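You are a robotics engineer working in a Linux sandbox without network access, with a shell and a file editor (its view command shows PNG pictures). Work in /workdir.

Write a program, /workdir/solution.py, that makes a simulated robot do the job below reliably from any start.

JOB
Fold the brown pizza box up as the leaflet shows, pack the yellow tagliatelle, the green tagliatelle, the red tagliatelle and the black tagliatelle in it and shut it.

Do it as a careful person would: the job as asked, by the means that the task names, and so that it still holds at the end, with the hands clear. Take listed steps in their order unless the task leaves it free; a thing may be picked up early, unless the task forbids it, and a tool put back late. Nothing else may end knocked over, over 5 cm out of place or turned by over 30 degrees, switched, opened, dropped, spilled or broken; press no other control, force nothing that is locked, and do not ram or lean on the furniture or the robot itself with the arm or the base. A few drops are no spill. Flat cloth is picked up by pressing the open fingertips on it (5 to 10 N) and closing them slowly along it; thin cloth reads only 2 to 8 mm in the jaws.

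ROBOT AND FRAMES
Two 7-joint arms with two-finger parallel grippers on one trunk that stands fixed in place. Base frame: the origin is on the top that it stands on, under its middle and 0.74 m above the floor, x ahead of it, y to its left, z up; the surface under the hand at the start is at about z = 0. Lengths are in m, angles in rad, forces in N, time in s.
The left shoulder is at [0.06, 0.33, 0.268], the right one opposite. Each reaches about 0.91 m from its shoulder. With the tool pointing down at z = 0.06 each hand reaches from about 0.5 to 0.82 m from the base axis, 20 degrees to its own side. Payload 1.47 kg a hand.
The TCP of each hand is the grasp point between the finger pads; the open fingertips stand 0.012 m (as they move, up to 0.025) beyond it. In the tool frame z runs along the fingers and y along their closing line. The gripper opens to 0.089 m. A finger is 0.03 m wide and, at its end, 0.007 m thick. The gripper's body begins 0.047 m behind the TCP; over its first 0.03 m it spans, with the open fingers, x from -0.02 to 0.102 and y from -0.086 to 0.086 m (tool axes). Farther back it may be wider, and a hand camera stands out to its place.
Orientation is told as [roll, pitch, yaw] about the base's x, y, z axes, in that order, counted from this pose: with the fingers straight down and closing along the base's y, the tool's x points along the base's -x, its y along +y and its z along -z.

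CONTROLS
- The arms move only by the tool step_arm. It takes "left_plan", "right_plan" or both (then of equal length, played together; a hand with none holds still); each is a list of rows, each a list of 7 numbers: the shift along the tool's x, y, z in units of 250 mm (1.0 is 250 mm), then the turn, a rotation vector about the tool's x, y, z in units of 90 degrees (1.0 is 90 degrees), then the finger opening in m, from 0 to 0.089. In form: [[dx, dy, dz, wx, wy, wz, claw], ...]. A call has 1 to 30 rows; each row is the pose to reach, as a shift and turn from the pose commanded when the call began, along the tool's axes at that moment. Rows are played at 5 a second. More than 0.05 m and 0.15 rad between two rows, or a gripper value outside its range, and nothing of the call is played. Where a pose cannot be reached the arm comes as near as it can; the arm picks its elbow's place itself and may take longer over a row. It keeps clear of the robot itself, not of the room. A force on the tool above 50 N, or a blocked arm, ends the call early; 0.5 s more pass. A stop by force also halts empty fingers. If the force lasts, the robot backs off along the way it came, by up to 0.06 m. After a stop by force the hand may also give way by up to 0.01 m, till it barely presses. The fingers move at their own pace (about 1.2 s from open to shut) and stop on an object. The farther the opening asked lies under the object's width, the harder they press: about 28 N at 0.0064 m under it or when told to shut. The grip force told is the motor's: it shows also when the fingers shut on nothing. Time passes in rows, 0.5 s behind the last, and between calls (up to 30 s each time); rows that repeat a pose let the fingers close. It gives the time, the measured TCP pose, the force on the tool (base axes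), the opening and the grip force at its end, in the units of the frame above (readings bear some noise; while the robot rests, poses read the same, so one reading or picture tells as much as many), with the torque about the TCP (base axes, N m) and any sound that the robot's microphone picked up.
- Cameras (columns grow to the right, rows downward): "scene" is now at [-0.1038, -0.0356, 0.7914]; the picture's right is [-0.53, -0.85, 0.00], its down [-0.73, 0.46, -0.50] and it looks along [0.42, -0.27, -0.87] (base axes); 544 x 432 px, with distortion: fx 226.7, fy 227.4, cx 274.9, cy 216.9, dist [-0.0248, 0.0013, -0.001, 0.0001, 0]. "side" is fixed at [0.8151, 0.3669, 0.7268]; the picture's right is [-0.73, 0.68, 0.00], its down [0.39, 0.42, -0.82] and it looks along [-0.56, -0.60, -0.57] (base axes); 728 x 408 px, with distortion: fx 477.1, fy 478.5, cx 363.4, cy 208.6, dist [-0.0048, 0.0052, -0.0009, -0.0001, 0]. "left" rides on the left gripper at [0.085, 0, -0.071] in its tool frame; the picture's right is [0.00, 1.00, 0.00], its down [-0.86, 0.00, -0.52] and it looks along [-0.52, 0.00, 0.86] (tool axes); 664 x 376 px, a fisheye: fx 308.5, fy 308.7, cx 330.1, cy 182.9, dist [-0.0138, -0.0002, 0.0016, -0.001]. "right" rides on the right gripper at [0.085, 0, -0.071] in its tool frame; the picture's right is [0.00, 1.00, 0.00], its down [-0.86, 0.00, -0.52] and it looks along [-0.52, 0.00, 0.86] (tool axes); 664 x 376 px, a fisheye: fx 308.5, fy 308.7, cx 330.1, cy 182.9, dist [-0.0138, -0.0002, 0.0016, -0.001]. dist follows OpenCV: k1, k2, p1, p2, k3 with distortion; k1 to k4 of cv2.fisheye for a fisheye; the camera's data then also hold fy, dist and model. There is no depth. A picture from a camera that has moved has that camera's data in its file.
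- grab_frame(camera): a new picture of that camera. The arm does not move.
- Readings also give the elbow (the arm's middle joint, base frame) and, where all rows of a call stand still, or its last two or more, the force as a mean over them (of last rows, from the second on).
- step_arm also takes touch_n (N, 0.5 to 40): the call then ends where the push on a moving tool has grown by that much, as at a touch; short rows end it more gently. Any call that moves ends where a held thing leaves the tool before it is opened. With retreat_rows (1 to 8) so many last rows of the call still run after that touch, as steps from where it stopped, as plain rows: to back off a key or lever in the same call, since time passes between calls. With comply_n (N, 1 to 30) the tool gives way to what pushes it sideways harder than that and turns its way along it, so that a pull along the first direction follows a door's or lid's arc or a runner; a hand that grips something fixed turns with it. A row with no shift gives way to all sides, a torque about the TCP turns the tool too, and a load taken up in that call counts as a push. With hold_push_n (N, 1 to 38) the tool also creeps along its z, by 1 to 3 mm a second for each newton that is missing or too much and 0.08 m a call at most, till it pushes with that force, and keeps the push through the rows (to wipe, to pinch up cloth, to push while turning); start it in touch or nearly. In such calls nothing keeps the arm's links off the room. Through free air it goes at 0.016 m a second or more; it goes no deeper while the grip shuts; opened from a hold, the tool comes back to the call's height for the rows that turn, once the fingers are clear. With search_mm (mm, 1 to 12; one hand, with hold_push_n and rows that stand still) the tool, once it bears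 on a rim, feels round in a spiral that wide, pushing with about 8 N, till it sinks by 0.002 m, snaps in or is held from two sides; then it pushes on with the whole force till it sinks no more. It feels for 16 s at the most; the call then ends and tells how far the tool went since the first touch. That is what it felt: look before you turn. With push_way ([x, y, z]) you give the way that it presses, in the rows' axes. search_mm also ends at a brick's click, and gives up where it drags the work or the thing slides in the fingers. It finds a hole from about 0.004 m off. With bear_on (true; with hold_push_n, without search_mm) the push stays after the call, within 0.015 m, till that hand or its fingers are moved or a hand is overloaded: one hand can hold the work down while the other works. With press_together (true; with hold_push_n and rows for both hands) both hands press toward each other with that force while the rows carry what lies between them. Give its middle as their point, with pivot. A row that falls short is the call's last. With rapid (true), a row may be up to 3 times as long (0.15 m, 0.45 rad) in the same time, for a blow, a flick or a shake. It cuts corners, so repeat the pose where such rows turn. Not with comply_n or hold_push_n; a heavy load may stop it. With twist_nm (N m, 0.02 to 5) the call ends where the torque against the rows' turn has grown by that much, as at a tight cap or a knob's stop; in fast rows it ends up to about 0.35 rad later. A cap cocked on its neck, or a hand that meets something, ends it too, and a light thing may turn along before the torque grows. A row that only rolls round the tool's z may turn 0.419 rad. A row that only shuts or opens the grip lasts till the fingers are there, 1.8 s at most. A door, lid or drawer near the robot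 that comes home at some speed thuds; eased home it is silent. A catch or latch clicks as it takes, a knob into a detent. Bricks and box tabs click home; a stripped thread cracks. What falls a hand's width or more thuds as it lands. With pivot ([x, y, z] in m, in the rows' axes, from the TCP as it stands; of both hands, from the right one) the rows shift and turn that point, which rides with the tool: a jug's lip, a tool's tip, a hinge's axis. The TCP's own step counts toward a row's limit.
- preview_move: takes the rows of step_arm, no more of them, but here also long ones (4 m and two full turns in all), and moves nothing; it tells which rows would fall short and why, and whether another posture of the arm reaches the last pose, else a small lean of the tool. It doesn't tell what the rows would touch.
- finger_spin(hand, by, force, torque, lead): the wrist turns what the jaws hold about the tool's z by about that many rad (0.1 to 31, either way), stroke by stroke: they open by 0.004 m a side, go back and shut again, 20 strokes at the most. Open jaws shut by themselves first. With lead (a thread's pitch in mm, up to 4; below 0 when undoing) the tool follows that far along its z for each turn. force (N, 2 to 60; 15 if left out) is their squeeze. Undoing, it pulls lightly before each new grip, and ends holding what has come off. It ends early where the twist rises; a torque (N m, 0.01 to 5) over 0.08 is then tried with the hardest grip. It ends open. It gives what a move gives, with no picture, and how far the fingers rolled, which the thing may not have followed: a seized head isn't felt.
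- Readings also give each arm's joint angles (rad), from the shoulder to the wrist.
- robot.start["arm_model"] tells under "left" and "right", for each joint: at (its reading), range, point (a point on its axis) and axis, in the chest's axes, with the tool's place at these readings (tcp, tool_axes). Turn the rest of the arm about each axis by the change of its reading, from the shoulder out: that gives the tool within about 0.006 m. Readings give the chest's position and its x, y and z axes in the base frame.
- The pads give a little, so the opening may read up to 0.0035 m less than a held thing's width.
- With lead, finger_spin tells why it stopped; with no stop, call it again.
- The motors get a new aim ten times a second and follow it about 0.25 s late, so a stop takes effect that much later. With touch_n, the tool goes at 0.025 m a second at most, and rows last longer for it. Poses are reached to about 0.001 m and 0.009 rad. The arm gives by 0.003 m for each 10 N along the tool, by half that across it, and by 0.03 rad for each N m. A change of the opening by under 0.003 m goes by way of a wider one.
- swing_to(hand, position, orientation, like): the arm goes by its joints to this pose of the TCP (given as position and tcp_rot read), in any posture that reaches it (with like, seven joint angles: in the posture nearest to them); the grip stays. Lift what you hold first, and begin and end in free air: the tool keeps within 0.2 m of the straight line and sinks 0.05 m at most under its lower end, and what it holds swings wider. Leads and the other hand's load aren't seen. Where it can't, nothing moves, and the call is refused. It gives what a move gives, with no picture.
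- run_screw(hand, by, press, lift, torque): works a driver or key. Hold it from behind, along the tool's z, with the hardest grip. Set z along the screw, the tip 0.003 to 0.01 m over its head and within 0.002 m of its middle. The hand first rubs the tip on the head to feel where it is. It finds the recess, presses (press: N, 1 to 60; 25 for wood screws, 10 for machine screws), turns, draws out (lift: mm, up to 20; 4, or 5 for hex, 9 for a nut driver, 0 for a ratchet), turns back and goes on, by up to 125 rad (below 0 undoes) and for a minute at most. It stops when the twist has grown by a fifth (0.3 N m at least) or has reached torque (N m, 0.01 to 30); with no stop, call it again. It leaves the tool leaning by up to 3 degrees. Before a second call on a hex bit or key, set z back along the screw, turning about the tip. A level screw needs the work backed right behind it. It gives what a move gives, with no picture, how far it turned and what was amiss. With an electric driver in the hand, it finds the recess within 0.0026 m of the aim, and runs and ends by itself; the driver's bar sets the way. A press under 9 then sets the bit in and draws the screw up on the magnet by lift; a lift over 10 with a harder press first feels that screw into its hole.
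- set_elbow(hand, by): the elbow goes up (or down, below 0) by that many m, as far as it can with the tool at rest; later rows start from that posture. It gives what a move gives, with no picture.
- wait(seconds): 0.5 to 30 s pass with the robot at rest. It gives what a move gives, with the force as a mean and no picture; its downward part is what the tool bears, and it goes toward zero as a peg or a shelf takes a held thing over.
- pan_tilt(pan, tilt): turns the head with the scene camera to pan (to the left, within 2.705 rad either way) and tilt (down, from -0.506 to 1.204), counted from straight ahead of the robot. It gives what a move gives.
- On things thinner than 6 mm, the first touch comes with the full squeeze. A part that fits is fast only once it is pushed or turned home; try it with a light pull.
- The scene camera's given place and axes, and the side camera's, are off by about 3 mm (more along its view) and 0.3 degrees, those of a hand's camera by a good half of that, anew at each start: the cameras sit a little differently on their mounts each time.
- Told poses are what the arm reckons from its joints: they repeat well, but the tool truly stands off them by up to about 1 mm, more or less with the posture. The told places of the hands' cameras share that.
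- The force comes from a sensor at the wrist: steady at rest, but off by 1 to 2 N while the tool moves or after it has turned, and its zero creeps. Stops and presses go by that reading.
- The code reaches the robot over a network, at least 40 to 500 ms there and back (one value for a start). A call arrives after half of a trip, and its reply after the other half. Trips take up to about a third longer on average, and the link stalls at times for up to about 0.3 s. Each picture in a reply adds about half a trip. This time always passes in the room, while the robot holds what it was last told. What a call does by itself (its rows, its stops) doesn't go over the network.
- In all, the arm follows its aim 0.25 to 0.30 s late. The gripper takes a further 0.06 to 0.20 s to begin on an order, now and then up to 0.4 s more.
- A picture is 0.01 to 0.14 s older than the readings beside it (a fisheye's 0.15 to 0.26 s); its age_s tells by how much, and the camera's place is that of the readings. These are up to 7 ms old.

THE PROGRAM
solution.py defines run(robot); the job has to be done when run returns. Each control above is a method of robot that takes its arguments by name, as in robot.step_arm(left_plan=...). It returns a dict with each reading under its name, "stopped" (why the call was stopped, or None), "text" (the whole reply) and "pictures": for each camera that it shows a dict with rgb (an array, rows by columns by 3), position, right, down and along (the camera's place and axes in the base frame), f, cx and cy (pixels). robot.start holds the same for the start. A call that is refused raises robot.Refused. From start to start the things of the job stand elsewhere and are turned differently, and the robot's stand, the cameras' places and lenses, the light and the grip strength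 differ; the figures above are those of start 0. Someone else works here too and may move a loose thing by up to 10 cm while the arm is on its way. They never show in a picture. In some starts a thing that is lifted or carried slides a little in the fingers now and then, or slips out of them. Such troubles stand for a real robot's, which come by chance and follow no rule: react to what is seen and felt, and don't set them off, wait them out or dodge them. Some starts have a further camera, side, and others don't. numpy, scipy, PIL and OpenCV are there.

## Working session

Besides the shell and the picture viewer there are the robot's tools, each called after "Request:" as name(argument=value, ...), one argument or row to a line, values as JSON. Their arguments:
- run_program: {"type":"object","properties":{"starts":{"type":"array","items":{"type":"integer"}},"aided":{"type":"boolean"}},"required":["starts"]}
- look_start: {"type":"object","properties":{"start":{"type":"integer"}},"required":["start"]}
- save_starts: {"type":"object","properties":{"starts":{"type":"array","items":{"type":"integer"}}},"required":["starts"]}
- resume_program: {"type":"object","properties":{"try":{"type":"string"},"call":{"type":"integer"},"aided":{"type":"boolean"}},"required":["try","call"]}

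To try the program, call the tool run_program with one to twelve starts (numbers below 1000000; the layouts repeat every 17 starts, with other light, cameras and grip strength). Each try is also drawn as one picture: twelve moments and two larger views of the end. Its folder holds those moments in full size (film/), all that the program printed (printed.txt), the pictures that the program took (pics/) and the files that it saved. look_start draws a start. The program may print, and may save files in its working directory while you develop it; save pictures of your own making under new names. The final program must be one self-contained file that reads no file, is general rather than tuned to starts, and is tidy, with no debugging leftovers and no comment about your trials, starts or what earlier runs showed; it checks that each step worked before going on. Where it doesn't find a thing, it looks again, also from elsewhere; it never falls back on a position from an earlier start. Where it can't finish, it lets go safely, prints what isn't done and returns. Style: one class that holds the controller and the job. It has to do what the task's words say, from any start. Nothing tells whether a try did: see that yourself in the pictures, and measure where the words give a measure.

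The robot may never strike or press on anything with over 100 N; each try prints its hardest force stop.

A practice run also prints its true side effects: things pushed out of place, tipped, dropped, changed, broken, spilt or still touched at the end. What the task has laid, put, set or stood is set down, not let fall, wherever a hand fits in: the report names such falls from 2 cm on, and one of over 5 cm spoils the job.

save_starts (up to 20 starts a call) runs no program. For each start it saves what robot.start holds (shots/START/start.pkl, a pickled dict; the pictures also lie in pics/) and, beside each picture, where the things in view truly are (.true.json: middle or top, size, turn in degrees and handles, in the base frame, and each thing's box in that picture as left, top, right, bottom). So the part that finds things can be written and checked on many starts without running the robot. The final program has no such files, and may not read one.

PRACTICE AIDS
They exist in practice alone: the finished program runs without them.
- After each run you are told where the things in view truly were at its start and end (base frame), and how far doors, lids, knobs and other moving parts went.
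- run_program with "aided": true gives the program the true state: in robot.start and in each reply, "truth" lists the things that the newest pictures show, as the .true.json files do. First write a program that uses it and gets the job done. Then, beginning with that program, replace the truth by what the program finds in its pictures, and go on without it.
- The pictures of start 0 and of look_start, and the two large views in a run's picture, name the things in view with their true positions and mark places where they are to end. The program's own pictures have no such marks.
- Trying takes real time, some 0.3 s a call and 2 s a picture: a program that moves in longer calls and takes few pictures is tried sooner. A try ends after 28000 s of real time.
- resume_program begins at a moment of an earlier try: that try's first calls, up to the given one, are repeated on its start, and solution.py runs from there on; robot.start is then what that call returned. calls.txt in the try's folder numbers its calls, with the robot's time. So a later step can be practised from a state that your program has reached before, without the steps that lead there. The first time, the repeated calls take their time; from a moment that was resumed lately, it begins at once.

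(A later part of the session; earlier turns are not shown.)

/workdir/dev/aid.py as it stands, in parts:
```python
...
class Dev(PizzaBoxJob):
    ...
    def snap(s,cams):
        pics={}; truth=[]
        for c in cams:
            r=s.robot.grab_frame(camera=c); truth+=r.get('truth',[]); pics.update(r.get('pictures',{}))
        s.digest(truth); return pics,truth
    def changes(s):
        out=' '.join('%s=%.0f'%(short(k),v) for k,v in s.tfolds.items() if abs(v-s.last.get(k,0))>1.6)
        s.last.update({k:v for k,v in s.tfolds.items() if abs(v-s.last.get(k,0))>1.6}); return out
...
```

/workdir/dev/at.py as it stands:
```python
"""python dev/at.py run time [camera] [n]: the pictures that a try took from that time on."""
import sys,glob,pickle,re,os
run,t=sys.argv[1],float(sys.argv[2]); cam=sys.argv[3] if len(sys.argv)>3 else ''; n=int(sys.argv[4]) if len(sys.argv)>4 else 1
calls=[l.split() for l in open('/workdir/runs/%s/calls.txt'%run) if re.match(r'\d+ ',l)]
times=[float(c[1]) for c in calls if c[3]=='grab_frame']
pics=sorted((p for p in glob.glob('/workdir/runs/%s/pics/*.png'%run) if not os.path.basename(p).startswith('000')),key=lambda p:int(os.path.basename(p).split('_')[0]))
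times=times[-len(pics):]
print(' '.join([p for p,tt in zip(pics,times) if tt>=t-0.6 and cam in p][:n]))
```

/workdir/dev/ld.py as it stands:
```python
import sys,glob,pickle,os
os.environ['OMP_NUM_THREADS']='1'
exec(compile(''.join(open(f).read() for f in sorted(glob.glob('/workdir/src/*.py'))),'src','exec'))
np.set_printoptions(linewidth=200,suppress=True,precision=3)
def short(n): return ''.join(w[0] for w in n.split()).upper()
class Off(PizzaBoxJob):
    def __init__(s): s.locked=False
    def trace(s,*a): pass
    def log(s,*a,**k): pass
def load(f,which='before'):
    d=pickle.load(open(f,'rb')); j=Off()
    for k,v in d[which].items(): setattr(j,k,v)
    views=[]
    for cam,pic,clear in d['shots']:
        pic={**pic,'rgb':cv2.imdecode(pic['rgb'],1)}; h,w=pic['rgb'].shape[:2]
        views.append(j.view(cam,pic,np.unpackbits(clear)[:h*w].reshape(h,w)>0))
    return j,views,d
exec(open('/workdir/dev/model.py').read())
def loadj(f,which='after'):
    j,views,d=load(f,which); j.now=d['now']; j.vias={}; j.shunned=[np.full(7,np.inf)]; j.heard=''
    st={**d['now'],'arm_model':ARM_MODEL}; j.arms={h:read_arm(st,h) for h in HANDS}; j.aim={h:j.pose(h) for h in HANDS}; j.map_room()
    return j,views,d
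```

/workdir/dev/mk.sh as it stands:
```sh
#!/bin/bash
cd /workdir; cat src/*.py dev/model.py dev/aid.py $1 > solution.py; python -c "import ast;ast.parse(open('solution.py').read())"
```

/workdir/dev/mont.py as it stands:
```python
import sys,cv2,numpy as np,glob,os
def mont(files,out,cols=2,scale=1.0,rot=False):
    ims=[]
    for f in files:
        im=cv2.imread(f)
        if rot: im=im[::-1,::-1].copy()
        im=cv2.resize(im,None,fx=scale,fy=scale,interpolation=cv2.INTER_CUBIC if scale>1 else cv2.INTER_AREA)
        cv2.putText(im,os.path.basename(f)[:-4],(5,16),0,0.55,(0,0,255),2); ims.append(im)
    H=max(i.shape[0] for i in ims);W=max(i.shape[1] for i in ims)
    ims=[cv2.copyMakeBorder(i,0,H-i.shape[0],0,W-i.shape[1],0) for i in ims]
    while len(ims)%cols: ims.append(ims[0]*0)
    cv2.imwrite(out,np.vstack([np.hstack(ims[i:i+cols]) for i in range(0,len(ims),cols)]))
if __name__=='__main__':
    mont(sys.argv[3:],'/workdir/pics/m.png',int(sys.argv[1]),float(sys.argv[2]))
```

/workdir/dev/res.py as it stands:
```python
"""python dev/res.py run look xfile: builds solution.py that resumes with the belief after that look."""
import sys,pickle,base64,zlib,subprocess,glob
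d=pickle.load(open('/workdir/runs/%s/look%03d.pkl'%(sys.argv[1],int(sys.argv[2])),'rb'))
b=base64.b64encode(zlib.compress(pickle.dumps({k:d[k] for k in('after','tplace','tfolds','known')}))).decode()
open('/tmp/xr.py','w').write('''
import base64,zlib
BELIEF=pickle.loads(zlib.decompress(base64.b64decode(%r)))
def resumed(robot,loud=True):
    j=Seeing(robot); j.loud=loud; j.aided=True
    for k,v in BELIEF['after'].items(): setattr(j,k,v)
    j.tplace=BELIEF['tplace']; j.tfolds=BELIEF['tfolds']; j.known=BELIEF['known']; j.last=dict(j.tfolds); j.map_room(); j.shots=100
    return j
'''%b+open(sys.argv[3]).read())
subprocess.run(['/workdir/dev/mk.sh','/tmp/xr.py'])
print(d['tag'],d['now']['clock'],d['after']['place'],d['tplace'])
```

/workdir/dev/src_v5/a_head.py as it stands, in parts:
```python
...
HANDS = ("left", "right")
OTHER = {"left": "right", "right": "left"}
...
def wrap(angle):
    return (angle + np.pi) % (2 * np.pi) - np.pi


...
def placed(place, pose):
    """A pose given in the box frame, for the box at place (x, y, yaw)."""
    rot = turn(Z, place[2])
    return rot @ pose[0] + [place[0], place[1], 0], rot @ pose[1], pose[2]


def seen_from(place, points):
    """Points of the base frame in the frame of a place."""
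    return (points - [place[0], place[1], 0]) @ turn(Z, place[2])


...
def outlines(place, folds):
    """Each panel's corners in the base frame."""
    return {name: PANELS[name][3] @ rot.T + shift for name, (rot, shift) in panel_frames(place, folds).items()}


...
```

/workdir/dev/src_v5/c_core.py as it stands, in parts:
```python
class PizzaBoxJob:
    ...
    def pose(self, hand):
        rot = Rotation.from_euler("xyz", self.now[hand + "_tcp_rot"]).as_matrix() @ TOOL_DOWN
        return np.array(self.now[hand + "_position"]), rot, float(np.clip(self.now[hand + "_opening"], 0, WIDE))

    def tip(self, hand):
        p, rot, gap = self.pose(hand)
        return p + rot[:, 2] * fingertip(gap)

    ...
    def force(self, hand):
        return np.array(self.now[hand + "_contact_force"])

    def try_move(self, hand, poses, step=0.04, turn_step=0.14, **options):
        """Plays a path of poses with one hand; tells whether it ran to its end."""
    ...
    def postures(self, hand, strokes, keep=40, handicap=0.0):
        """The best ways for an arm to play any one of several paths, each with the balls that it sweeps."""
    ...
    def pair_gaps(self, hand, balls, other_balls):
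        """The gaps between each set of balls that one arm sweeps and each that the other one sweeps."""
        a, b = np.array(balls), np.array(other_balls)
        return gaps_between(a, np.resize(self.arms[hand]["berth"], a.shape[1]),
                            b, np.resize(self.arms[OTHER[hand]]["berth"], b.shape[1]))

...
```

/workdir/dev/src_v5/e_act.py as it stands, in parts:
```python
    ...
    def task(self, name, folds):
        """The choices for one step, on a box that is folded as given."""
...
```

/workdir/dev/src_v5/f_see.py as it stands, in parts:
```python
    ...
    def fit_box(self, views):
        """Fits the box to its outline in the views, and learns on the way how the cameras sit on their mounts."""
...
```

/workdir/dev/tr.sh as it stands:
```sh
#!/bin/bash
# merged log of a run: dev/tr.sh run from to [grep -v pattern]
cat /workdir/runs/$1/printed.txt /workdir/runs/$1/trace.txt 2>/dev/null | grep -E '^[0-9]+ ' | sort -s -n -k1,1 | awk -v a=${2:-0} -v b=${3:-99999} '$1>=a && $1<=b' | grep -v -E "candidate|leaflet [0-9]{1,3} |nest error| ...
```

View /workdir/pics/m.png

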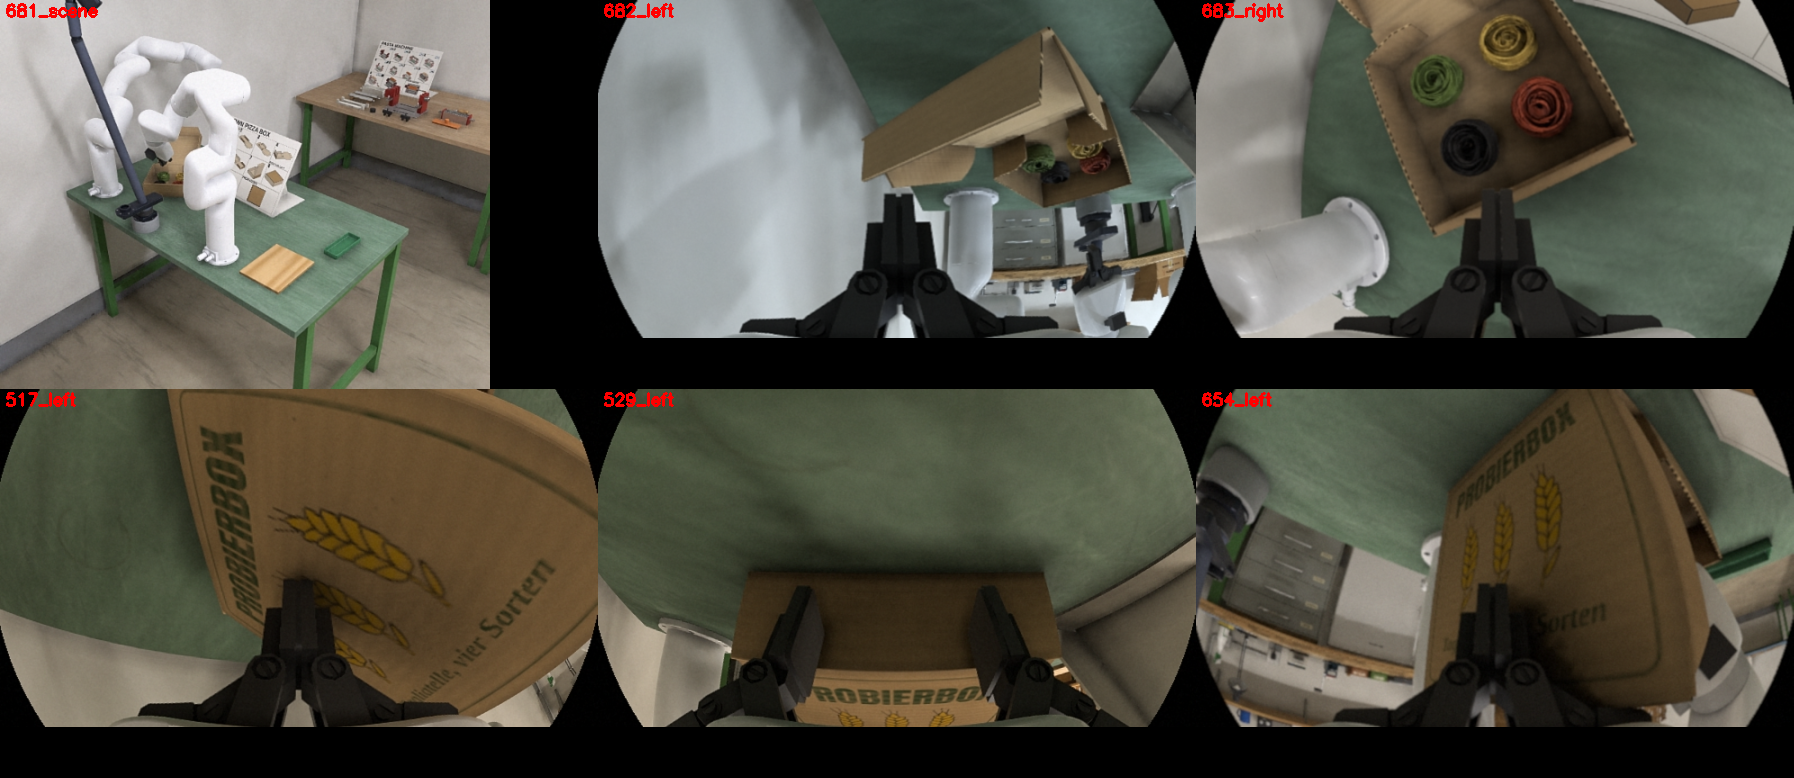

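```bash
cd /workdir; W=130 dev/tr.sh 053_start63 0 945 "look [0-9]+ (before|packed)[a-z ]* +$| nest |here |bent|pry|roll|grasp|pinch" | grep -E "slide|drag|!|back wall|lifted" | head -40; python dev/mont.py 3 0.9 $(python dev/at.py 053_start63 942 scene 1) $(python dev/at.py 053_start63 942 left 1) $(python dev/at.py 053_start63 942 right 1)
```

```text
26 drag 0.39 left [ 0.17  -0.1    9.127]
57 drag 0.23 left [ 0.17  -0.11   9.398]
65 ! STOP left stopped in : the force on the tool passed its limit at 50 N (the readings [] F [-0.  1.  3.] at [ 0.157 -0.032  0.0
65 ! HITCH the left arm was stopped
76 !  look 4 inspect    
91 drag 0.41 left [ 0.17 -0.11  9.5 ]
99 ! STOP left stopped in : the force on the tool passed its limit at 50 N (the readings [] F [-0.  1.  2.] at [ 0.169 -0.101  0.0
99 ! HITCH the left arm was stopped
106 !  look 6 inspect    
170 slide 1.45 left 1 [  0.23    0.08  -10.676] 4
251 ! SWING left None [ 0.179  0.    -0.178 -0.002  0.009 -0.    -0.009] [-0.1  0.3 -0.1]
283 slide 1.69 right 1 [  0.39    0.22  -90.702] 11
306 ! SWING left None [-0.162  0.003  0.162  0.001  0.009 -0.001 -0.005] [-0.1 -0.1 -0.2]
308 ! SWING left None [-0.155 -0.002  0.158 -0.003 -0.024  0.004  0.021] [ 0.  -0.1 -0.3]
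331 slide 0.68 left 1 [  0.49    0.22  -90.592] 1
340 !  look 22 moved LS=87   BAD LS 78/87
348 !  look 23 before left front ear    BAD LS 78/87
374 slide 1.77 left 1 [  0.27    0.18  -60.492] 4
379 ! STOP left stopped in : the arm was blocked; the commanded pose is now the measured  [] F [-0.  0. -0.] at [0.533 0.311 0.025
379 ! HITCH the left arm was stopped
396 !  look 26 inspect L=-2   
406 slide 1.52 left 1 [  0.28    0.18  -60.394] 6
487 !  look 30 after  moved [-2.6  7.9 -4.5]  
502 ! SWING right None [-1.134 -1.266  0.179 -0.113  1.456  0.926 -0.712] [-4.2 -6.3  0.2]
551 slide 0.34 right 1 [  0.2     0.17  -64.375] 1
620 slide 0.28 right 1 [  0.2     0.09  -34.686] 1
630 !  look 38 moved   ERR [-2.   3.7 -0.4] 
681 slide 0.49 right 1 [ 0.2  -0.07 -5.32] 6
713 STEP back wall 2.98 right 5 [-0.011 -0.022  0.031]
734   lifted WT=78 L=5 RBE=89 F 
764 slide 1.01 left 1 [ 0.24  -0.27   3.828] 6
815 ! HITCH it slipped out of the fingers
815 !  look 49 packed L=-3  ERR [ 0.5  4.6 -0.7] 
834 ! BY ROWS right
837 !  look 50 before put   ERR [-0.   3.9 -0.5] 
845 !  look 51 packed   ERR [ 0.1  3.6 -0.5] 
868 !  look 53 packed   ERR [-0.8  4.  -0.5] 
880 ! NO ROUTE
897 ! BY ROWS right
910 !  look 55 packed   ERR [-0.3  3.5 -0.3] 
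```

View /workdir/pics/m.png

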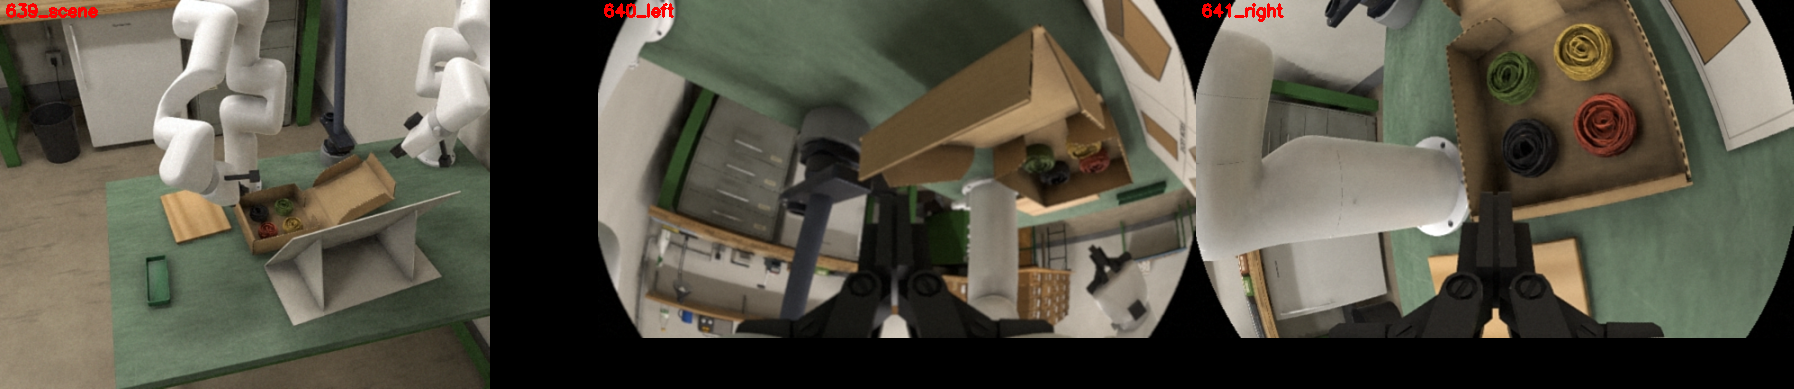

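```bash
cd /workdir; grep -E "^(2[0-9]|3[0-9]|5[0-9]|6[0-9]|9[0-9]|37[0-9]|49[0-9]|50[0-9]) " runs/053_start63/trace.txt | grep -v -E "candidate|nest|lookout|support" | sed 's/the force on the tool passed its limit//; s/(the readings//' | cut -c1-220; for r in 51 53 57 59 61 62 64; do grep -h -E "STOP|SWING|NO ROUTE|BY ROWS" runs/053_start$r/trace.txt | grep -v -E "SWING (left|right) None \[ ?-?0\.[12]" | sed 's/the force on the tool passed its limit//; s/(the readings//' | cut -c1-130 | head -3 | sed "s/^/$r: /"; done
```

```text
26 drag 0.39 left [ 0.17  -0.1    9.127]
26  look 1 before drag    
32 press left [-1.4  1.  20.1] [ 0.183 -0.683 -9.716]
38  look 2 moved    
38 here None inf
57 drag 0.23 left [ 0.17  -0.11   9.398]
57  look 3 before drag    
64 press left [-0.8  2.1 20.9] [-0.486 -0.196 -9.03 ]
65 ! STOP left stopped in :  at 50 N  [] F [-0.  1.  3.] at [ 0.157 -0.032  0.005] from [ 3. -6. 10.] to [  6. -36.   0.] in row 3 (left
65 ! HITCH the left arm was stopped
91 drag 0.41 left [ 0.17 -0.11  9.5 ]
91  look 5 before drag    
98 press left [-0.1  1.9 19.9] [ 0.211 -1.674 -8.098]
99 ! STOP left stopped in :  at 50 N  [] F [-0.  1.  2.] at [ 0.169 -0.101  0.003] from [  3. -14.  12.] to [  5. -33.   0.] in row 4 (left
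99 ! HITCH the left arm was stopped
374 slide 1.77 left 1 [  0.27    0.18  -60.492] 4
374  look 25 before slide    
379 ! STOP left stopped in : the arm was blocked; the commanded pose is now the measured  [] F [-0.  0. -0.] at [0.533 0.311 0.025] from [-7. -2. -0.] to [-273.  -24.    0.] in row 2 (left
379 ! HITCH the left arm was stopped
502 ! SWING right None [-1.134 -1.266  0.179 -0.113  1.456  0.926 -0.712] [-4.2 -6.3  0.2]
509 STEP lid flap 0.55 left 33 [0.    0.166 0.03 ]
509  look 31 before lid flap    
51: 349 ! STOP left stopped in :  at 66 N  [] F [-3. -0.  7.] at [0.393 0.375 0.042] from [  5.  -3. -39.] to [ 46. -95. -60.] in row 
51: 383 ! STOP left stopped in :  at 50 N  [] F [-0. -0.  2.] at [0.393 0.361 0.05 ] from [ -1.  -3. -34.] to [ 23. -70. -64.] in row 
51: 414 ! STOP left stopped in :  at 50 N  [] F [-2. -0.  3.] at [0.392 0.362 0.05 ] from [ -1.  -3. -34.] to [ 25. -71. -64.] in row 
57: 333 ! STOP right stopped in ): the held thing left the tool; the commanded pose is now the [] F [-0. -2.  0.] at [0.283 0.108 0.04
59: 465 ! STOP right  ['s posture; short by 0.0 m and 0.052 rad)'] F [-0.  0.  0.] at [0.229 0.189 0.025] from [ 2. -2.  3.] to [0. 0.
61: 29 ! SWING right None [-0.522  0.403  0.173 -0.406  3.41  -2.593  3.074] [-0.6 -0.5  0.5]
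61: 428 ! STOP left  ['ther arm; short by 0.01 m and 0.052 rad)'] F [0. 0. 0.] at [ 0.198 -0.218  0.098] from [ -0. -25.  17.] to [ -1
61: 428 ! STOP left  ['other arm; short by 0.009 m and 0.0 rad)'] F [0. 0. 0.] at [ 0.198 -0.217  0.098] from [0. 1. 1.] to [ 0.  0. 1
62: 420 ! STOP left  ['s posture; short by 0.0 m and 0.052 rad)'] F [ 1. -1. -0.] at [ 0.212 -0.09   0.018] from [ 3. -7. 10.] to [0. 
64: 319 ! STOP right stopped in ): the held thing left the tool; the commanded pose is now the [] F [1. 1. 0.] at [0.255 0.123 0.028] 
64: 769 ! STOP left stopped in :  at 69 N  [] F [2. 3. 4.] at [0.341 0.177 0.198] from [ 8.  1. 15.] to [-10.  -1. -80.] in row 2 (lef
64: 814 ! STOP left stopped in :  at 61 N  [] F [3. 2. 2.] at [0.335 0.172 0.171] from [  6.  -3. -11.] to [-10.  -1. -80.] in row 4 (
```

```bash
cd /workdir; cat > /tmp/e.py <<'E'
exec(open('dev/ld.py').read())
import copy
for f in ['053_start63/look056','053_start63/look055','053_start61/look054','053_start61/look055','053_start61/look058','053_start64/look043','053_start64/look045','053_start64/look047']:
    j,views,d=load('runs/%s.pkl'%f,'before'); out=[]
    for touched in (None,{'back wall'},{'back wall','lid'}):
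        k=copy.deepcopy(j)
        if touched: k.touched=touched; k.bent|=touched
        k.fit_box(views); e=np.r_[seen_from(d['tplace'],k.place*[1,1,0])[:2]*1000,np.degrees(wrap(k.place[2]-d['tplace'][2]))]
        out.append('%s BW %.0f L %.0f'%(e.round(1),k.folds['back wall'],k.folds['lid']))
    print(f[9:],d['tag'],'true BW %.0f L %.0f'%(d['tfolds']['back wall'],d['tfolds']['lid']),'| belief %.0f %.0f |'%(j.folds['back wall'],j.folds['lid']),' | '.join(out))
E
OMP_NUM_THREADS=1 python /tmp/e.py
```

```text
63/look056 before lid true BW 23 L -3 | belief 29 0 | [-0.2 24.3 -0.7] BW 29 L 0 | [-0.2 22.  -0.7] BW 26 L 0 | [-0.1 21.8 -0.7] BW 26 L -1
63/look055 packed true BW 23 L -3 | belief 29 0 | [-0.3  3.5 -0.3] BW 29 L 0 | [-0.4  2.8 -0. ] BW 22 L 0 | [-0.5  2.8 -0. ] BW 21 L 2
61/look054 before lid true BW 24 L -2 | belief 29 0 | [ 0.1  0.5 -0.1] BW 29 L 0 | [ 0.2 -0.5  0. ] BW 22 L 0 | [ 0.1 -0.6  0.1] BW 20 L 3
61/look055 inspect true BW 31 L 41 | belief 29 0 | [  -2.4 -127.4   -0.5] BW 29 L -0 | [  -2.4 -127.4   -0.6] BW 29 L 0 | [  -2.4 -127.4   -0.6] BW 29 L -0
61/look058 before lid true BW 31 L 41 | belief 45 25 | [-1.4  3.6 -0.4] BW 45 L 32 | [-1.5  3.2 -0.4] BW 41 L 25 | [-0.5  1.9 -0.3] BW 34 L 39
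64/look043 before lid true BW 24 L -2 | belief 29 0 | [-0.5  3.6 -0.3] BW 29 L 0 | [-0.6  3.2 -0.2] BW 23 L 0 | [-0.5  3.2 -0.2] BW 24 L -2
64/look045 inspect true BW 49 L 51 | belief 88 72 | [-1.1 22.5 -0.5] BW 75 L 28 | [-1.9 27.2 -0.1] BW 109 L 72 | [-1.8 27.3 -0.1] BW 110 L 68
64/look047 before lid true BW 49 L 51 | belief 75 24 | [-1.   2.8  0.4] BW 75 L 21 | [-0.8  2.8  0.3] BW 64 L 24 | [-0.8  2.8  0.3] BW 64 L 23
```

```bash
cd /workdir; python - <<'E'
import pickle,numpy as np
np.set_printoptions(precision=4,suppress=True)
for n in range(0,8):
    d=pickle.load(open('/workdir/runs/053_start63/look%03d.pkl'%n,'rb')); print(n,d['tag'],round(d['now']['clock']),d['tplace']*[1,1,57.3],d['now']['left_position'],d['now']['left_tcp_rot'],d['now']['left_joint angles'])
E
sed -n 1,198p src/b_see.py | grep -n -A16 -E "^def (climb|support|cover|locate)"; python dev/mont.py 3 0.9 $(python dev/at.py 053_start63 57 scene 1) $(python dev/at.py 053_start63 57 left 1) $(python dev/at.py 053_start63 91 left 1)
```

```text
0 survey 13 [ 0.185  -0.145   9.2112] [0.2359, -0.1199, 0.3953] [-0.003, 0.543, -0.004] [0.41, 0.337, 0.726, 1.272, 0.278, 1.843, -1.965]
1 before drag 26 [ 0.185  -0.145   9.0273] [0.1832, -0.082, 0.1143] [0.262, 0.15, 1.227] [1.229, 0.093, -0.072, 2.286, 0.391, 0.88, -1.045]
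2 moved 38 [ 0.166  -0.091   9.2214] [0.1578, -0.0123, 0.1148] [0.26, 0.15, 1.227] [1.197, -0.14, -0.049, 2.55, 0.38, 0.845, -1.056]
3 before drag 57 [ 0.166 -0.091  9.342] [0.1637, -0.0293, 0.1144] [0.262, 0.148, 1.227] [1.197, -0.079, -0.045, 2.487, 0.386, 0.85, -1.056]
4 inspect 76 [ 0.167  -0.093   9.3547] [0.17, 0.1086, 0.2552] [-0.002, 0.546, 0.002] [0.504, -0.499, 0.199, 2.431, 0.422, 1.649, -2.543]
5 before drag 91 [ 0.167  -0.093   9.2412] [0.1674, -0.0916, 0.1126] [0.004, -0.002, 0.164] [1.154, 0.059, 0.168, 2.334, -0.017, 0.752, -1.644]
6 inspect 106 [ 0.168  -0.1     9.3598] [0.1706, 0.1051, 0.2551] [-0.002, 0.545, 0.002] [0.468, -0.494, 0.239, 2.423, 0.436, 1.651, -2.552]
7 before right side 124 [ 0.168 -0.1    9.34 ] [0.0497, -0.0933, 0.116] [0.108, -0.405, 0.566] [0.81, 0.445, 1.002, 2.012, -0.572, 1.339, -0.454]
91:def cover(sheet, solids):
92-    """Marks the cells of a sheet that lie behind convex solids."""
93-    covered = np.zeros(sheet.area.shape, np.uint8)
94-    for corners in (16 * shadow(sheet, solids)[..., ::-1]).round().astype(np.int32):
95-        cv2.fillConvexPoly(covered, cv2.convexHull(corners), 1, shift=4)
96-    return covered
97-
98-
99:def support(sheets, solids, rims=()):
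100-    """How much speaks for convex solids standing there (square mm), and for cut edges running through some points."""
101-    total = 0.0
102-    for sheet in sheets:
103-        covered = cover(sheet, solids)
104-        total += cv2.mean(sheet.area, covered)[0] * cv2.countNonZero(covered) * (1000 * sheet.cell) ** 2
105-        if len(rims):
106-            total += ndimage.map_coordinates(sheet.rims, shadow(sheet, rims).T, order=1).sum()
107-    return total
108-
109-
110:def climb(score, start, steps, rounds):
111-    """The nearest summit of a score, found by trying each value in turn in ever smaller steps."""
112-    best, top = np.array(start, float), score(np.array(start, float))
113-    for scale in 0.5 ** np.arange(rounds):
114-        for _ in range(3):
115-            before = top
116-            for step in scale * steps:
117-                for sign in (1, -1):
118-                    origin = top
119-                    while (value := score(best + sign * step)) > top:
120-                        best, top = best + sign * step, value
121-                    if top > origin:
122-                        break
123-            if top == before:
124-                break
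125-    return best, top
126-
--
132:def locate(sheets, solids):
133-    """Searches the whole map for the place at which some solids get the most support; gives it and that support."""
134-    def score(place):
135-        return support(sheets, standing(solids, place))
136-
137-    above, evidence, starts = Sheet(1000 * Z, -40 * CELL, CELL, np.empty((81, 81))), sum(sheet.area for sheet in sheets), []
138-    for yaw in np.arange(24) * np.pi / 12:
139-        fit = cv2.filter2D(evidence, -1, cover(above, standing(solids, yaw * Z)).astype("f4"), borderType=cv2.BORDER_CONSTANT)
140-        starts.append(MAP.reshape(-1, 3)[fit.argmax()] + yaw * Z)
141-    return max((climb(score, start, np.diag([0.03, 0.03, 0.12]), 5) for start in sorted(starts, key=score)[-6:]),
142-               key=lambda entry: entry[1])
143-
144-
145-def carried(shapes, frames):
146-    """Points that are given on the flat blank for each panel, once the panels stand in their frames."""
147-    return np.concatenate([points @ frames[name][0].T + frames[name][1] for name, points in shapes.items()])
148-
```

View /workdir/pics/m.png

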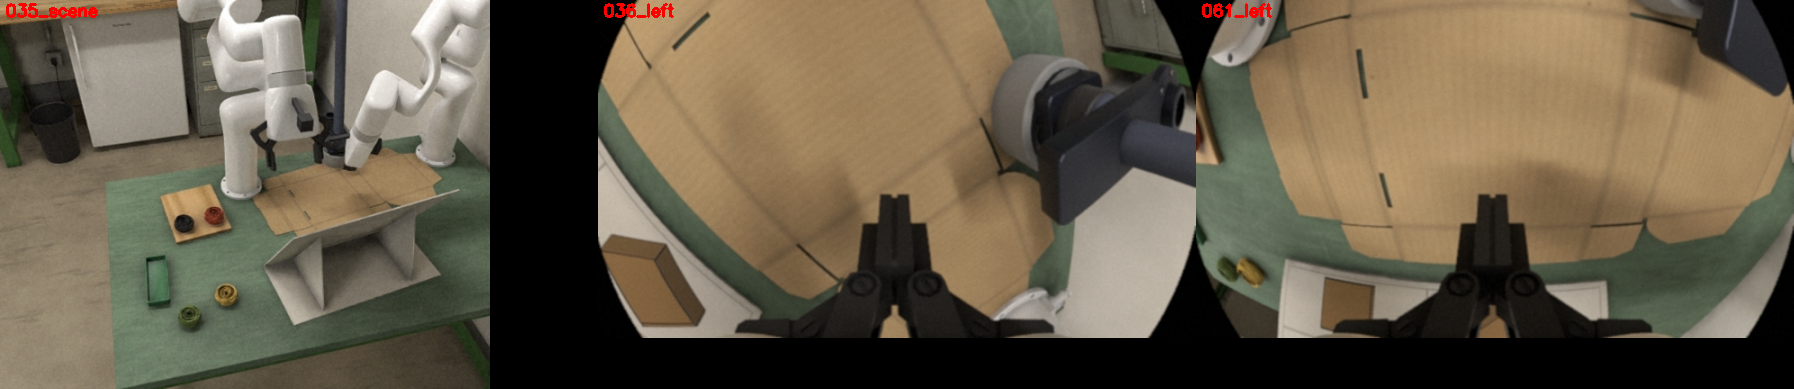

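```bash
cd /workdir; cat > /tmp/e.py <<'E'
exec(open('dev/ld.py').read())
def gaps(place,folds):
    out=[]
    for c in ((0,0),(0.06,0.33),(0.06,-0.33)):
        g={n:-cv2.pointPolygonTest(o[:,:2].astype('f4'),c,True) for n,o in outlines(place,folds).items() if o[:,2].max()<0.012}
        n=min(g,key=g.get); out.append((round(1000*g[n]),short(n)))
    return out
for r in sorted(glob.glob('runs/04[0-9]_*')+glob.glob('runs/05[0-9]_*')):
    fs=sorted(glob.glob(r+'/look0*.pkl')); prev=None
    for f in fs:
        d=pickle.load(open(f,'rb'))
        if prev and prev['tag'] in('before drag','before slide') and d['tplace'] is not None:
            a,b=gaps(prev['tplace'],prev['tfolds']),gaps(d['tplace'],d['tfolds'])
            s=' '.join('%s %d->%d %s'%(k,x[0],y[0],y[1]) for k,x,y in zip(('mast','L','R'),a,b) if (y[0]<75 and k!='mast') or (k=='mast' and y[0]<50 and x[0]>55))
            if s: print(r[5:],prev['tag'][7:],round(prev['now']['clock']),d['tag'],s)
        prev=d
E
OMP_NUM_THREADS=1 timeout 500 python /tmp/e.py
```

```text
Traceback (most recent call last):
  File "/tmp/e.py", line 15, in <module>
    if s: print(r[5:],prev['tag'][7:],round(prev['now']['clock']),d['tag'],s)
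                                            ~~~~^^^^^^^
KeyError: 'now'
```

```bash
cd /workdir; sed -i "s/round(prev\['now'\]\['clock'\])/f[-7:-4]/" /tmp/e.py; OMP_NUM_THREADS=1 timeout 500 python /tmp/e.py
```

```text
045_start11 slide 004 moved R 22->71 LFE
045_start11 slide 010 moved L 121->59 LLW
045_start11 slide 016 moved L 63->43 LLW
045_start13 drag 002 moved L 158->61 LLW
045_start13 drag 004 after L 61->49 LLW
045_start13 drag 006 after L 49->47 LLW
045_start13 drag 008 after L 47->46 LLW
045_start13 drag 010 after L 46->45 LLW
045_start13 drag 012 moved mast 59->47 LS L 45->28 LLW
045_start2 slide 004 moved L 118->68 LLW
045_start6 slide 004 moved L -7->-17 LLW
045_start6 slide 010 moved L -16->-9 L
045_start6 slide 014 moved L -9->-8 LLW
045_start6 slide 020 moved mast 302->31 LF
048_start34 drag 002 inspect R -13->-20 IW
048_start34 drag 004 moved R -20->-7 IW
048_start34 slide 016 moved L 63->49 IW
048_start34 slide 026 moved L 228->74 IW
048_start35 drag 002 moved R 13->-17 IW
048_start35 slide 006 moved R -16->72 LS
048_start35 slide 012 moved L 153->46 LLW
048_start35 slide 018 moved L 42->36 LLW
048_start39 drag 002 inspect R 9->19 IW
048_start39 drag 004 inspect R 19->26 IW
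048_start39 slide 008 moved L 82->49 LLW
048_start39 slide 018 moved L 47->51 LLW
048_start40 slide 004 moved L -8->-12 LLW
048_start40 slide 010 moved L -11->-48 L
048_start40 slide 014 moved L -47->-13 LLW
048_start40 slide 018 moved L -12->-29 L
048_start40 slide 022 moved L -29->67 LLW
048_start40 slide 030 inspect L 69->69 LLW
048_start40 slide 034 inspect L 99->-27 L
048_start42 drag 002 inspect L 95->21 LF R -15->56 IW
053_start51 drag 002 moved R -13->-8 IW
053_start51 slide 016 moved mast 159->9 IW
053_start53 slide 004 moved L 118->71 LLW
053_start57 slide 004 moved L -8->-18 LLW
053_start57 slide 010 moved L -16->-11 L
053_start57 slide 016 moved L -12->-35 L
053_start57 slide 020 moved L -36->58 LLW
053_start59 drag 002 moved L 95->16 LF R -15->61 IW
053_start62 slide 004 moved L 130->73 LLW
053_start62 slide 014 moved L 73->73 LLW
053_start63 drag 002 moved L 112->56 LF R 24->57 IW
053_start63 drag 004 inspect L 56->58 LF R 58->58 IW
053_start63 drag 006 inspect L 58->65 LF R 58->57 IW
053_start64 drag 002 moved mast 71->48 LBE R 23->6 IW
```

```bash
cd /workdir; awk '$2>55 && $2<66' runs/053_start63/calls.txt | tr '\n' ';'; cat > dev/x6.py <<'E'
def run(robot):
    j=resumed(robot); h='left'; j.aim[h]=(j.pose(h)[0]-0.0057*Z,j.pose(h)[1],0.0); print(j.tip(h),j.force(h),j.aim[h][1][:,2])
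    def rep(tag): j.snap((h,)); print(tag,(1000*j.tip(h)).round(1),j.force(h),j.now[h+'_moment'],(j.tplace*[1000,1000,57.3]).round(1),j.changes())
    rep('start')
    for way,n in (((0,-1,0),4),((0,1,0),5),((1,0,0),5),((0,-1,0),9)):
        for k in range(n):
            ok=j.try_move(h,[(j.aim[h][0]+0.005*np.array(way),*j.aim[h][1:])],step=0.003); rep(str(way))
            if not ok or np.linalg.norm(j.force(h))>40: break
E
python dev/res.py 053_start63 3 dev/x6.py
```

```text
28 57.4 s swing_to;29 57.6 s grab_frame;30 57.8 s grab_frame;31 58.1 s grab_frame;32 59.5 s step_arm;33 60.5 s step_arm;34 61.4 s step_arm;35 62.3 s step_arm;36 63.1 s step_arm;37 64.0 s step_arm;38 65.2 s step_arm;before drag 57.4 [ 0.16676478 -0.08904713  0.16360263] [ 0.166      -0.091       0.16303699]
```

Request:
resume_program(
  try="053_start63",
  call=37,
  aided=true,
)

```text
start 63: the program ran to its end; ended at 93 s after 45 calls; force stops 1, the hardest at 50 N; side effects: tasting box is still touched; picture: runs/054_start63/film.png
truly, at the start (base frame, m): brown pizza box middle [0.185, -0.145, 0.002], turned 9.0 degrees; yellow tagliatelle middle [0.459, -0.458, 0.014], turned 86.0 degrees; brown pizza box inside top [0.185, -0.143, 0.003], turned 9.0 degrees; green tagliatelle middle [0.5, -0.556, 0.014], turned -6.0 degrees; red tagliatelle middle [0.191, -0.439, 0.026], turned 177.0 degrees; black tagliatelle middle [0.202, -0.526, 0.026], turned -143.0 degrees; leaflet middle [0.451, -0.123, 0.133], turned -82.0 degrees; brown pizza box right side middle [0.302, -0.126, 0.002], turned to 0.0 degrees (shut 90.0, open 0.0); brown pizza box right back ear middle [0.283, -0.005, 0.002], turned to 0.0 degrees (shut 90.0, open 0.0); brown pizza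 box right front ear middle [0.321, -0.247, 0.002], turned to -0.0 degrees (shut 90.0, open 0.0); brown pizza box right lid wing middle [0.253, 0.114, 0.002], turned to 0.0 degrees (shut 90.0, open 0.0); brown pizza box back wall middle [0.166, -0.023, 0.002], turned to -0.0 degrees (shut 90.0, open 0.0); pasta board middle [0.147, -0.489, 0.006], turned -83.0 degrees; brown pizza box front wall middle [0.205, -0.267, 0.002], turned to -0.0 degrees (shut 90.0, open 0.0); brown pizza box lid middle [0.147, 0.093, 0.002], turned to 0.0 degrees (shut 90.0, open 0.0); brown pizza box wall top middle [0.21, -0.296, 0.002], turned to -0.0 degrees (shut 90.0, open 0.0)
truly, at the end (base frame, m): brown pizza box middle [0.185, -0.117, 0.002], turned 9.0 degrees; yellow tagliatelle middle [0.459, -0.458, 0.014], turned 86.0 degrees; brown pizza box inside top [0.184, -0.115, 0.003], turned 9.0 degrees; green tagliatelle middle [0.5, -0.556, 0.014], turned -6.0 degrees; red tagliatelle middle [0.191, -0.439, 0.026], turned 177.0 degrees; black tagliatelle middle [0.202, -0.526, 0.026], turned -143.0 degrees; brown pizza box back wall middle [0.166, 0.005, 0.002], turned to 0.0 degrees (shut 90.0, open 0.0); brown pizza box right side middle [0.301, -0.098, 0.002], turned to 0.3 degrees (shut 90.0, open 0.0); brown pizza box right back ear middle [0.282, 0.023, 0.002], turned to 0.5 degrees (shut 90.0, open 0.0); brown pizza box left side middle [0.068, -0.135, 0.002], turned to 0.2 degrees (shut 90.0, open 0.0); brown pizza box left back ear middle [0.049, -0.014, 0.002], turned to 0.2 degrees (shut 90.0, open 0.0); brown pizza box lid middle [0.147, 0.122, 0.002], turned to -0.0 degrees (shut 90.0, open 0.0); brown pizza box front wall middle [0.204, -0.238, 0.002], turned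 to 0.0 degrees (shut 90.0, open 0.0); brown pizza box right lid wing middle [0.253, 0.142, 0.002], turned to 0.0 degrees (shut 90.0, open 0.0); brown pizza box right front ear middle [0.32, -0.219, 0.002], turned to 0.1 degrees (shut 90.0, open 0.0); brown pizza box wall top middle [0.209, -0.268, 0.002], turned to -0.0 degrees (shut 90.0, open 0.0)
truly, parts that move: brown pizza box right side turns from 90 (shut) to 0 (open) degrees: 0 at the start, 0 to 0.3 on the way, 0.3 at the end; brown pizza box right back ear turns from 90 (shut) to 0 (open) degrees: 0 at the start, 0 to 0.5 on the way, 0.5 at the end; brown pizza box right front ear turns from 90 (shut) to 0 (open) degrees: -0 at the start, -0 to 0.1 on the way, 0.1 at the end; brown pizza box right lid wing turns from 90 (shut) to 0 (open) degrees: 0 at the start, 0 to 0 on the way, 0 at the end; brown pizza box back wall turns from 90 (shut) to 0 (open) degrees: -0 at the start, -0 to 0.1 on the way, 0 at the end; brown pizza box front wall turns from 90 (shut) to 0 (open) degrees: -0 at the start, -0 to 0.3 on the way, 0 at the end; brown pizza box lid turns from 90 (shut) to 0 (open) degrees: 0 at the start, -0.1 to 0 on the way, -0 at the end; brown pizza box wall top turns from 90 (shut) to 0 (open) degrees: -0 at the start, -0 to -0 on the way, -0 at the end
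[ 0.157 -0.03   0.005] [-0.8  2.1 20.9] [-0.287 -0.05  -0.957]
start [157.1 -30.3   5. ] [-0.8  2.1 20.9] [0.43, -0.05, 0.02] [166.  -92.    9.3] 
(0, -1, 0) [157.1 -30.4   4.8] [-0.1  8.9 24.8] [0.68, -0.09, 0.01] [166.  -92.    9.3] 
(0, -1, 0) [157.2 -35.6   4.8] [ 0.4  9.5 24.3] [0.67, -0.08, 0.01] [166.  -97.    9.3] 
68 STOP left stopped in : the force on the tool passed its limit at 50 N (the readings [] F [0. 1. 3.] at [ 0.157 -0.038  0.006] from [0. 2. 6.] to [ 0. -5.  0.] in row 2 (left
(0, -1, 0) [157.2 -37.7   5.5] [0.1 0.7 2.8] [0.18, -0.05, 0.01] [166.  -99.    9.3] 
(0, 1, 0) [157.4 -33.    5.5] [-0.2 -1.4  3.1] [0.13, -0.09, 0.02] [167.  -96.    9.6] 
(0, 1, 0) [157.4 -27.7   5.7] [-0.4 -1.3  2.8] [0.12, -0.13, 0.02] [167.  -92.    9.6] 
(0, 1, 0) [157.3 -22.    5.5] [-0.2 -1.6  3. ] [0.15, -0.09, 0.0] [167.  -89.    9.6] 
(0, 1, 0) [157.6 -17.9   5.4] [-0.1 -1.5  3.2] [0.14, -0.1, 0.0] [167.  -86.    9.7] 
(0, 1, 0) [157.5 -11.6   5.4] [-0.2 -1.8  3.3] [0.18, -0.08, 0.0] [168.  -82.    9.9] 
(1, 0, 0) [161.1 -10.8   5.4] [-2.  -0.2  4.3] [0.18, -0.04, 0.03] [170.  -81.    9.8] 
(1, 0, 0) [166.7 -11.2   5.4] [-1.9  0.   5. ] [0.17, 0.01, 0.03] [174.  -82.    9.7] 
(1, 0, 0) [171.5 -11.5   5.6] [-2.  -0.4  5. ] [0.19, -0.04, 0.03] [178.  -82.    9.7] 
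(1, 0, 0) [176.7 -11.2   5.3] [-2.2 -0.2  4.7] [0.18, -0.06, 0.03] [182.  -82.    9.6] 
(1, 0, 0) [182.1 -11.5   5.5] [-1.7 -0.4  4.2] [0.15, -0.03, 0.03] [186.  -82.    9.6] 
(0, -1, 0) [183.4 -15.    5.5] [0.6 2.1 5. ] [0.25, -0.03, 0.02] [187.  -85.    9.4] 
(0, -1, 0) [183.1 -20.5   5.4] [0.7 2.  4.9] [0.25, -0.1, 0.01] [186.  -89.    9.4] 
(0, -1, 0) [182.9 -26.    5.5] [0.5 1.8 4.3] [0.23, -0.09, 0.02] [186.  -93.    9.4] 
(0, -1, 0) [182.7 -30.9   5.2] [0.4 2.3 5.1] [0.26, -0.09, 0.01] [185.  -97.    9.2] 
(0, -1, 0) [182.6 -36.    5.4] [0.2 2.  4.6] [0.25, -0.09, 0.01] [ 185.  -101.     9.2] 
(0, -1, 0) [183.  -41.9   5.4] [0.5 1.7 3.9] [0.22, -0.1, 0.01] [ 185.  -105.     9.1] 
(0, -1, 0) [182.9 -46.6   5.4] [1.  1.8 4.3] [0.23, -0.07, 0.02] [ 185. -109.    9.] 
(0, -1, 0) [182.5 -51.7   5.3] [0.5 1.7 3.9] [0.24, -0.11, 0.02] [ 185.  -113.     9.1] 
(0, -1, 0) [182.6 -56.9   5.2] [0.5 1.8 3.9] [0.22, -0.08, 0.02] [ 185. -117.    9.]
```

```bash
cd /workdir; cp -r src dev/src_v6; cat > /tmp/e.py <<'E'
exec(open('dev/ld.py').read())
j,views,d=loadj('runs/053_start59/look034.pkl','after')
def show(t,places):
  for place in places:
    row=[]
    for h in HANDS:
        S=[[placed(place,p) for p in s] for s in t.strokes]; H=[[placed(place,p) for p in s] for s in t.holds]
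        w=j.postures(h,S,24); pr=j.postures(OTHER[h],H,120)
        row.append('%s n=%d strokes %s gap %s'%(h,len(w),sorted({int(x.stroke) for x in w}),round(j.pair_gaps(h,[a.balls for a in w],[a.balls for a in pr]).max(),3) if w and pr else None))
    print(place*[1,1,57.3],row)
places=(j.place,np.array([0.32,0.19,np.radians(-62)]),np.array([0.26,0.23,np.radians(-82)]),np.array([0.18,0.07,np.radians(-32)]),np.array([0.2,-0.07,np.radians(-5)]))
t=j.task('back wall',j.folds); print([ (np.round(s[1][0][0],2),np.round(s[1][1][:,2],2),np.round(s[1][1][:,0],2)) for s in t.strokes]); 
show(t,places)
j.folds['right lid wing']=91; t=j.task('back wall',j.folds); print(len(t.strokes)); show(t,places)
for r in ('57/look035','61/look039','64/look029'):
    k,_,d=loadj('runs/053_start%s.pkl'%r,'after'); print(d['tag'],k.place*[1,1,57.3],len(k.task('back wall',k.folds).strokes))
E
OMP_NUM_THREADS=1 python /tmp/e.py; grep -h "STEP back" runs/053*/trace.txt
```

```text
[(np.float64(-0.09), array([-0.02, -0.43, -0.9 ]), array([-0.01,  0.9 , -0.43])), (np.float64(-0.09), array([-0.02, -0.43, -0.9 ]), array([ 0.01, -0.9 ,  0.43])), (np.float64(-0.09), array([-0.01, -0.58, -0.81]), array([ 0.01, -0.81,  0.58])), (np.float64(-0.09), array([-0.01, -0.72, -0.7 ]), array([ 0.01, -0.7 ,  0.72])), (np.float64(0.09), array([-0.01, -0.43, -0.9 ]), array([ 0.01, -0.9 ,  0.43])), (np.float64(0.09), array([-0.01, -0.43, -0.9 ]), array([-0.01,  0.9 , -0.43])), (np.float64(0.09), array([-0.01, -0.58, -0.81]), array([ 0.01, -0.81,  0.58])), (np.float64(0.09), array([-0.01, -0.72, -0.7 ]), array([ 0.01, -0.7 ,  0.72]))]
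[  0.195   0.152 -62.187] ['left n=6 strokes [4, 5, 6, 7] gap -0.052', 'right n=0 strokes [] gap None']
[  0.32    0.19  -62.005] ['left n=1 strokes [7] gap -0.044', 'right n=0 strokes [] gap None']
[  0.26    0.23  -82.006] ['left n=0 strokes [] gap None', 'right n=0 strokes [] gap None']
[  0.18    0.07  -32.002] ['left n=2 strokes [4, 7] gap -0.047', 'right n=0 strokes [] gap None']
[ 0.2  -0.07 -5.  ] ['left n=0 strokes [] gap None', 'right n=1 strokes [5] gap 0.031']
8
[  0.195   0.152 -62.187] ['left n=6 strokes [4, 5, 6, 7] gap -0.057', 'right n=0 strokes [] gap None']
[  0.32    0.19  -62.005] ['left n=4 strokes [6, 7] gap -0.05', 'right n=0 strokes [] gap None']
[  0.26    0.23  -82.006] ['left n=0 strokes [] gap None', 'right n=0 strokes [] gap None']
[  0.18    0.07  -32.002] ['left n=1 strokes [4] gap -0.053', 'right n=0 strokes [] gap None']
[ 0.2  -0.07 -5.  ] ['left n=0 strokes [] gap None', 'right n=1 strokes [5] gap 0.029']
before back wall [ 0.261  0.449 64.133] 8
after [  0.23    0.11  -42.198] 8
before slide [  0.262   0.082 322.901] 8
576 STEP back wall 1.93 left 6 [-0.011 -0.028  0.031]
776 STEP back wall 2.59 left 5 [-0.051 -0.021  0.031]
713 STEP back wall 2.98 right 5 [-0.011 -0.022  0.031]
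513 STEP back wall 2.16 left 4 [-0.051 -0.021  0.031]
```

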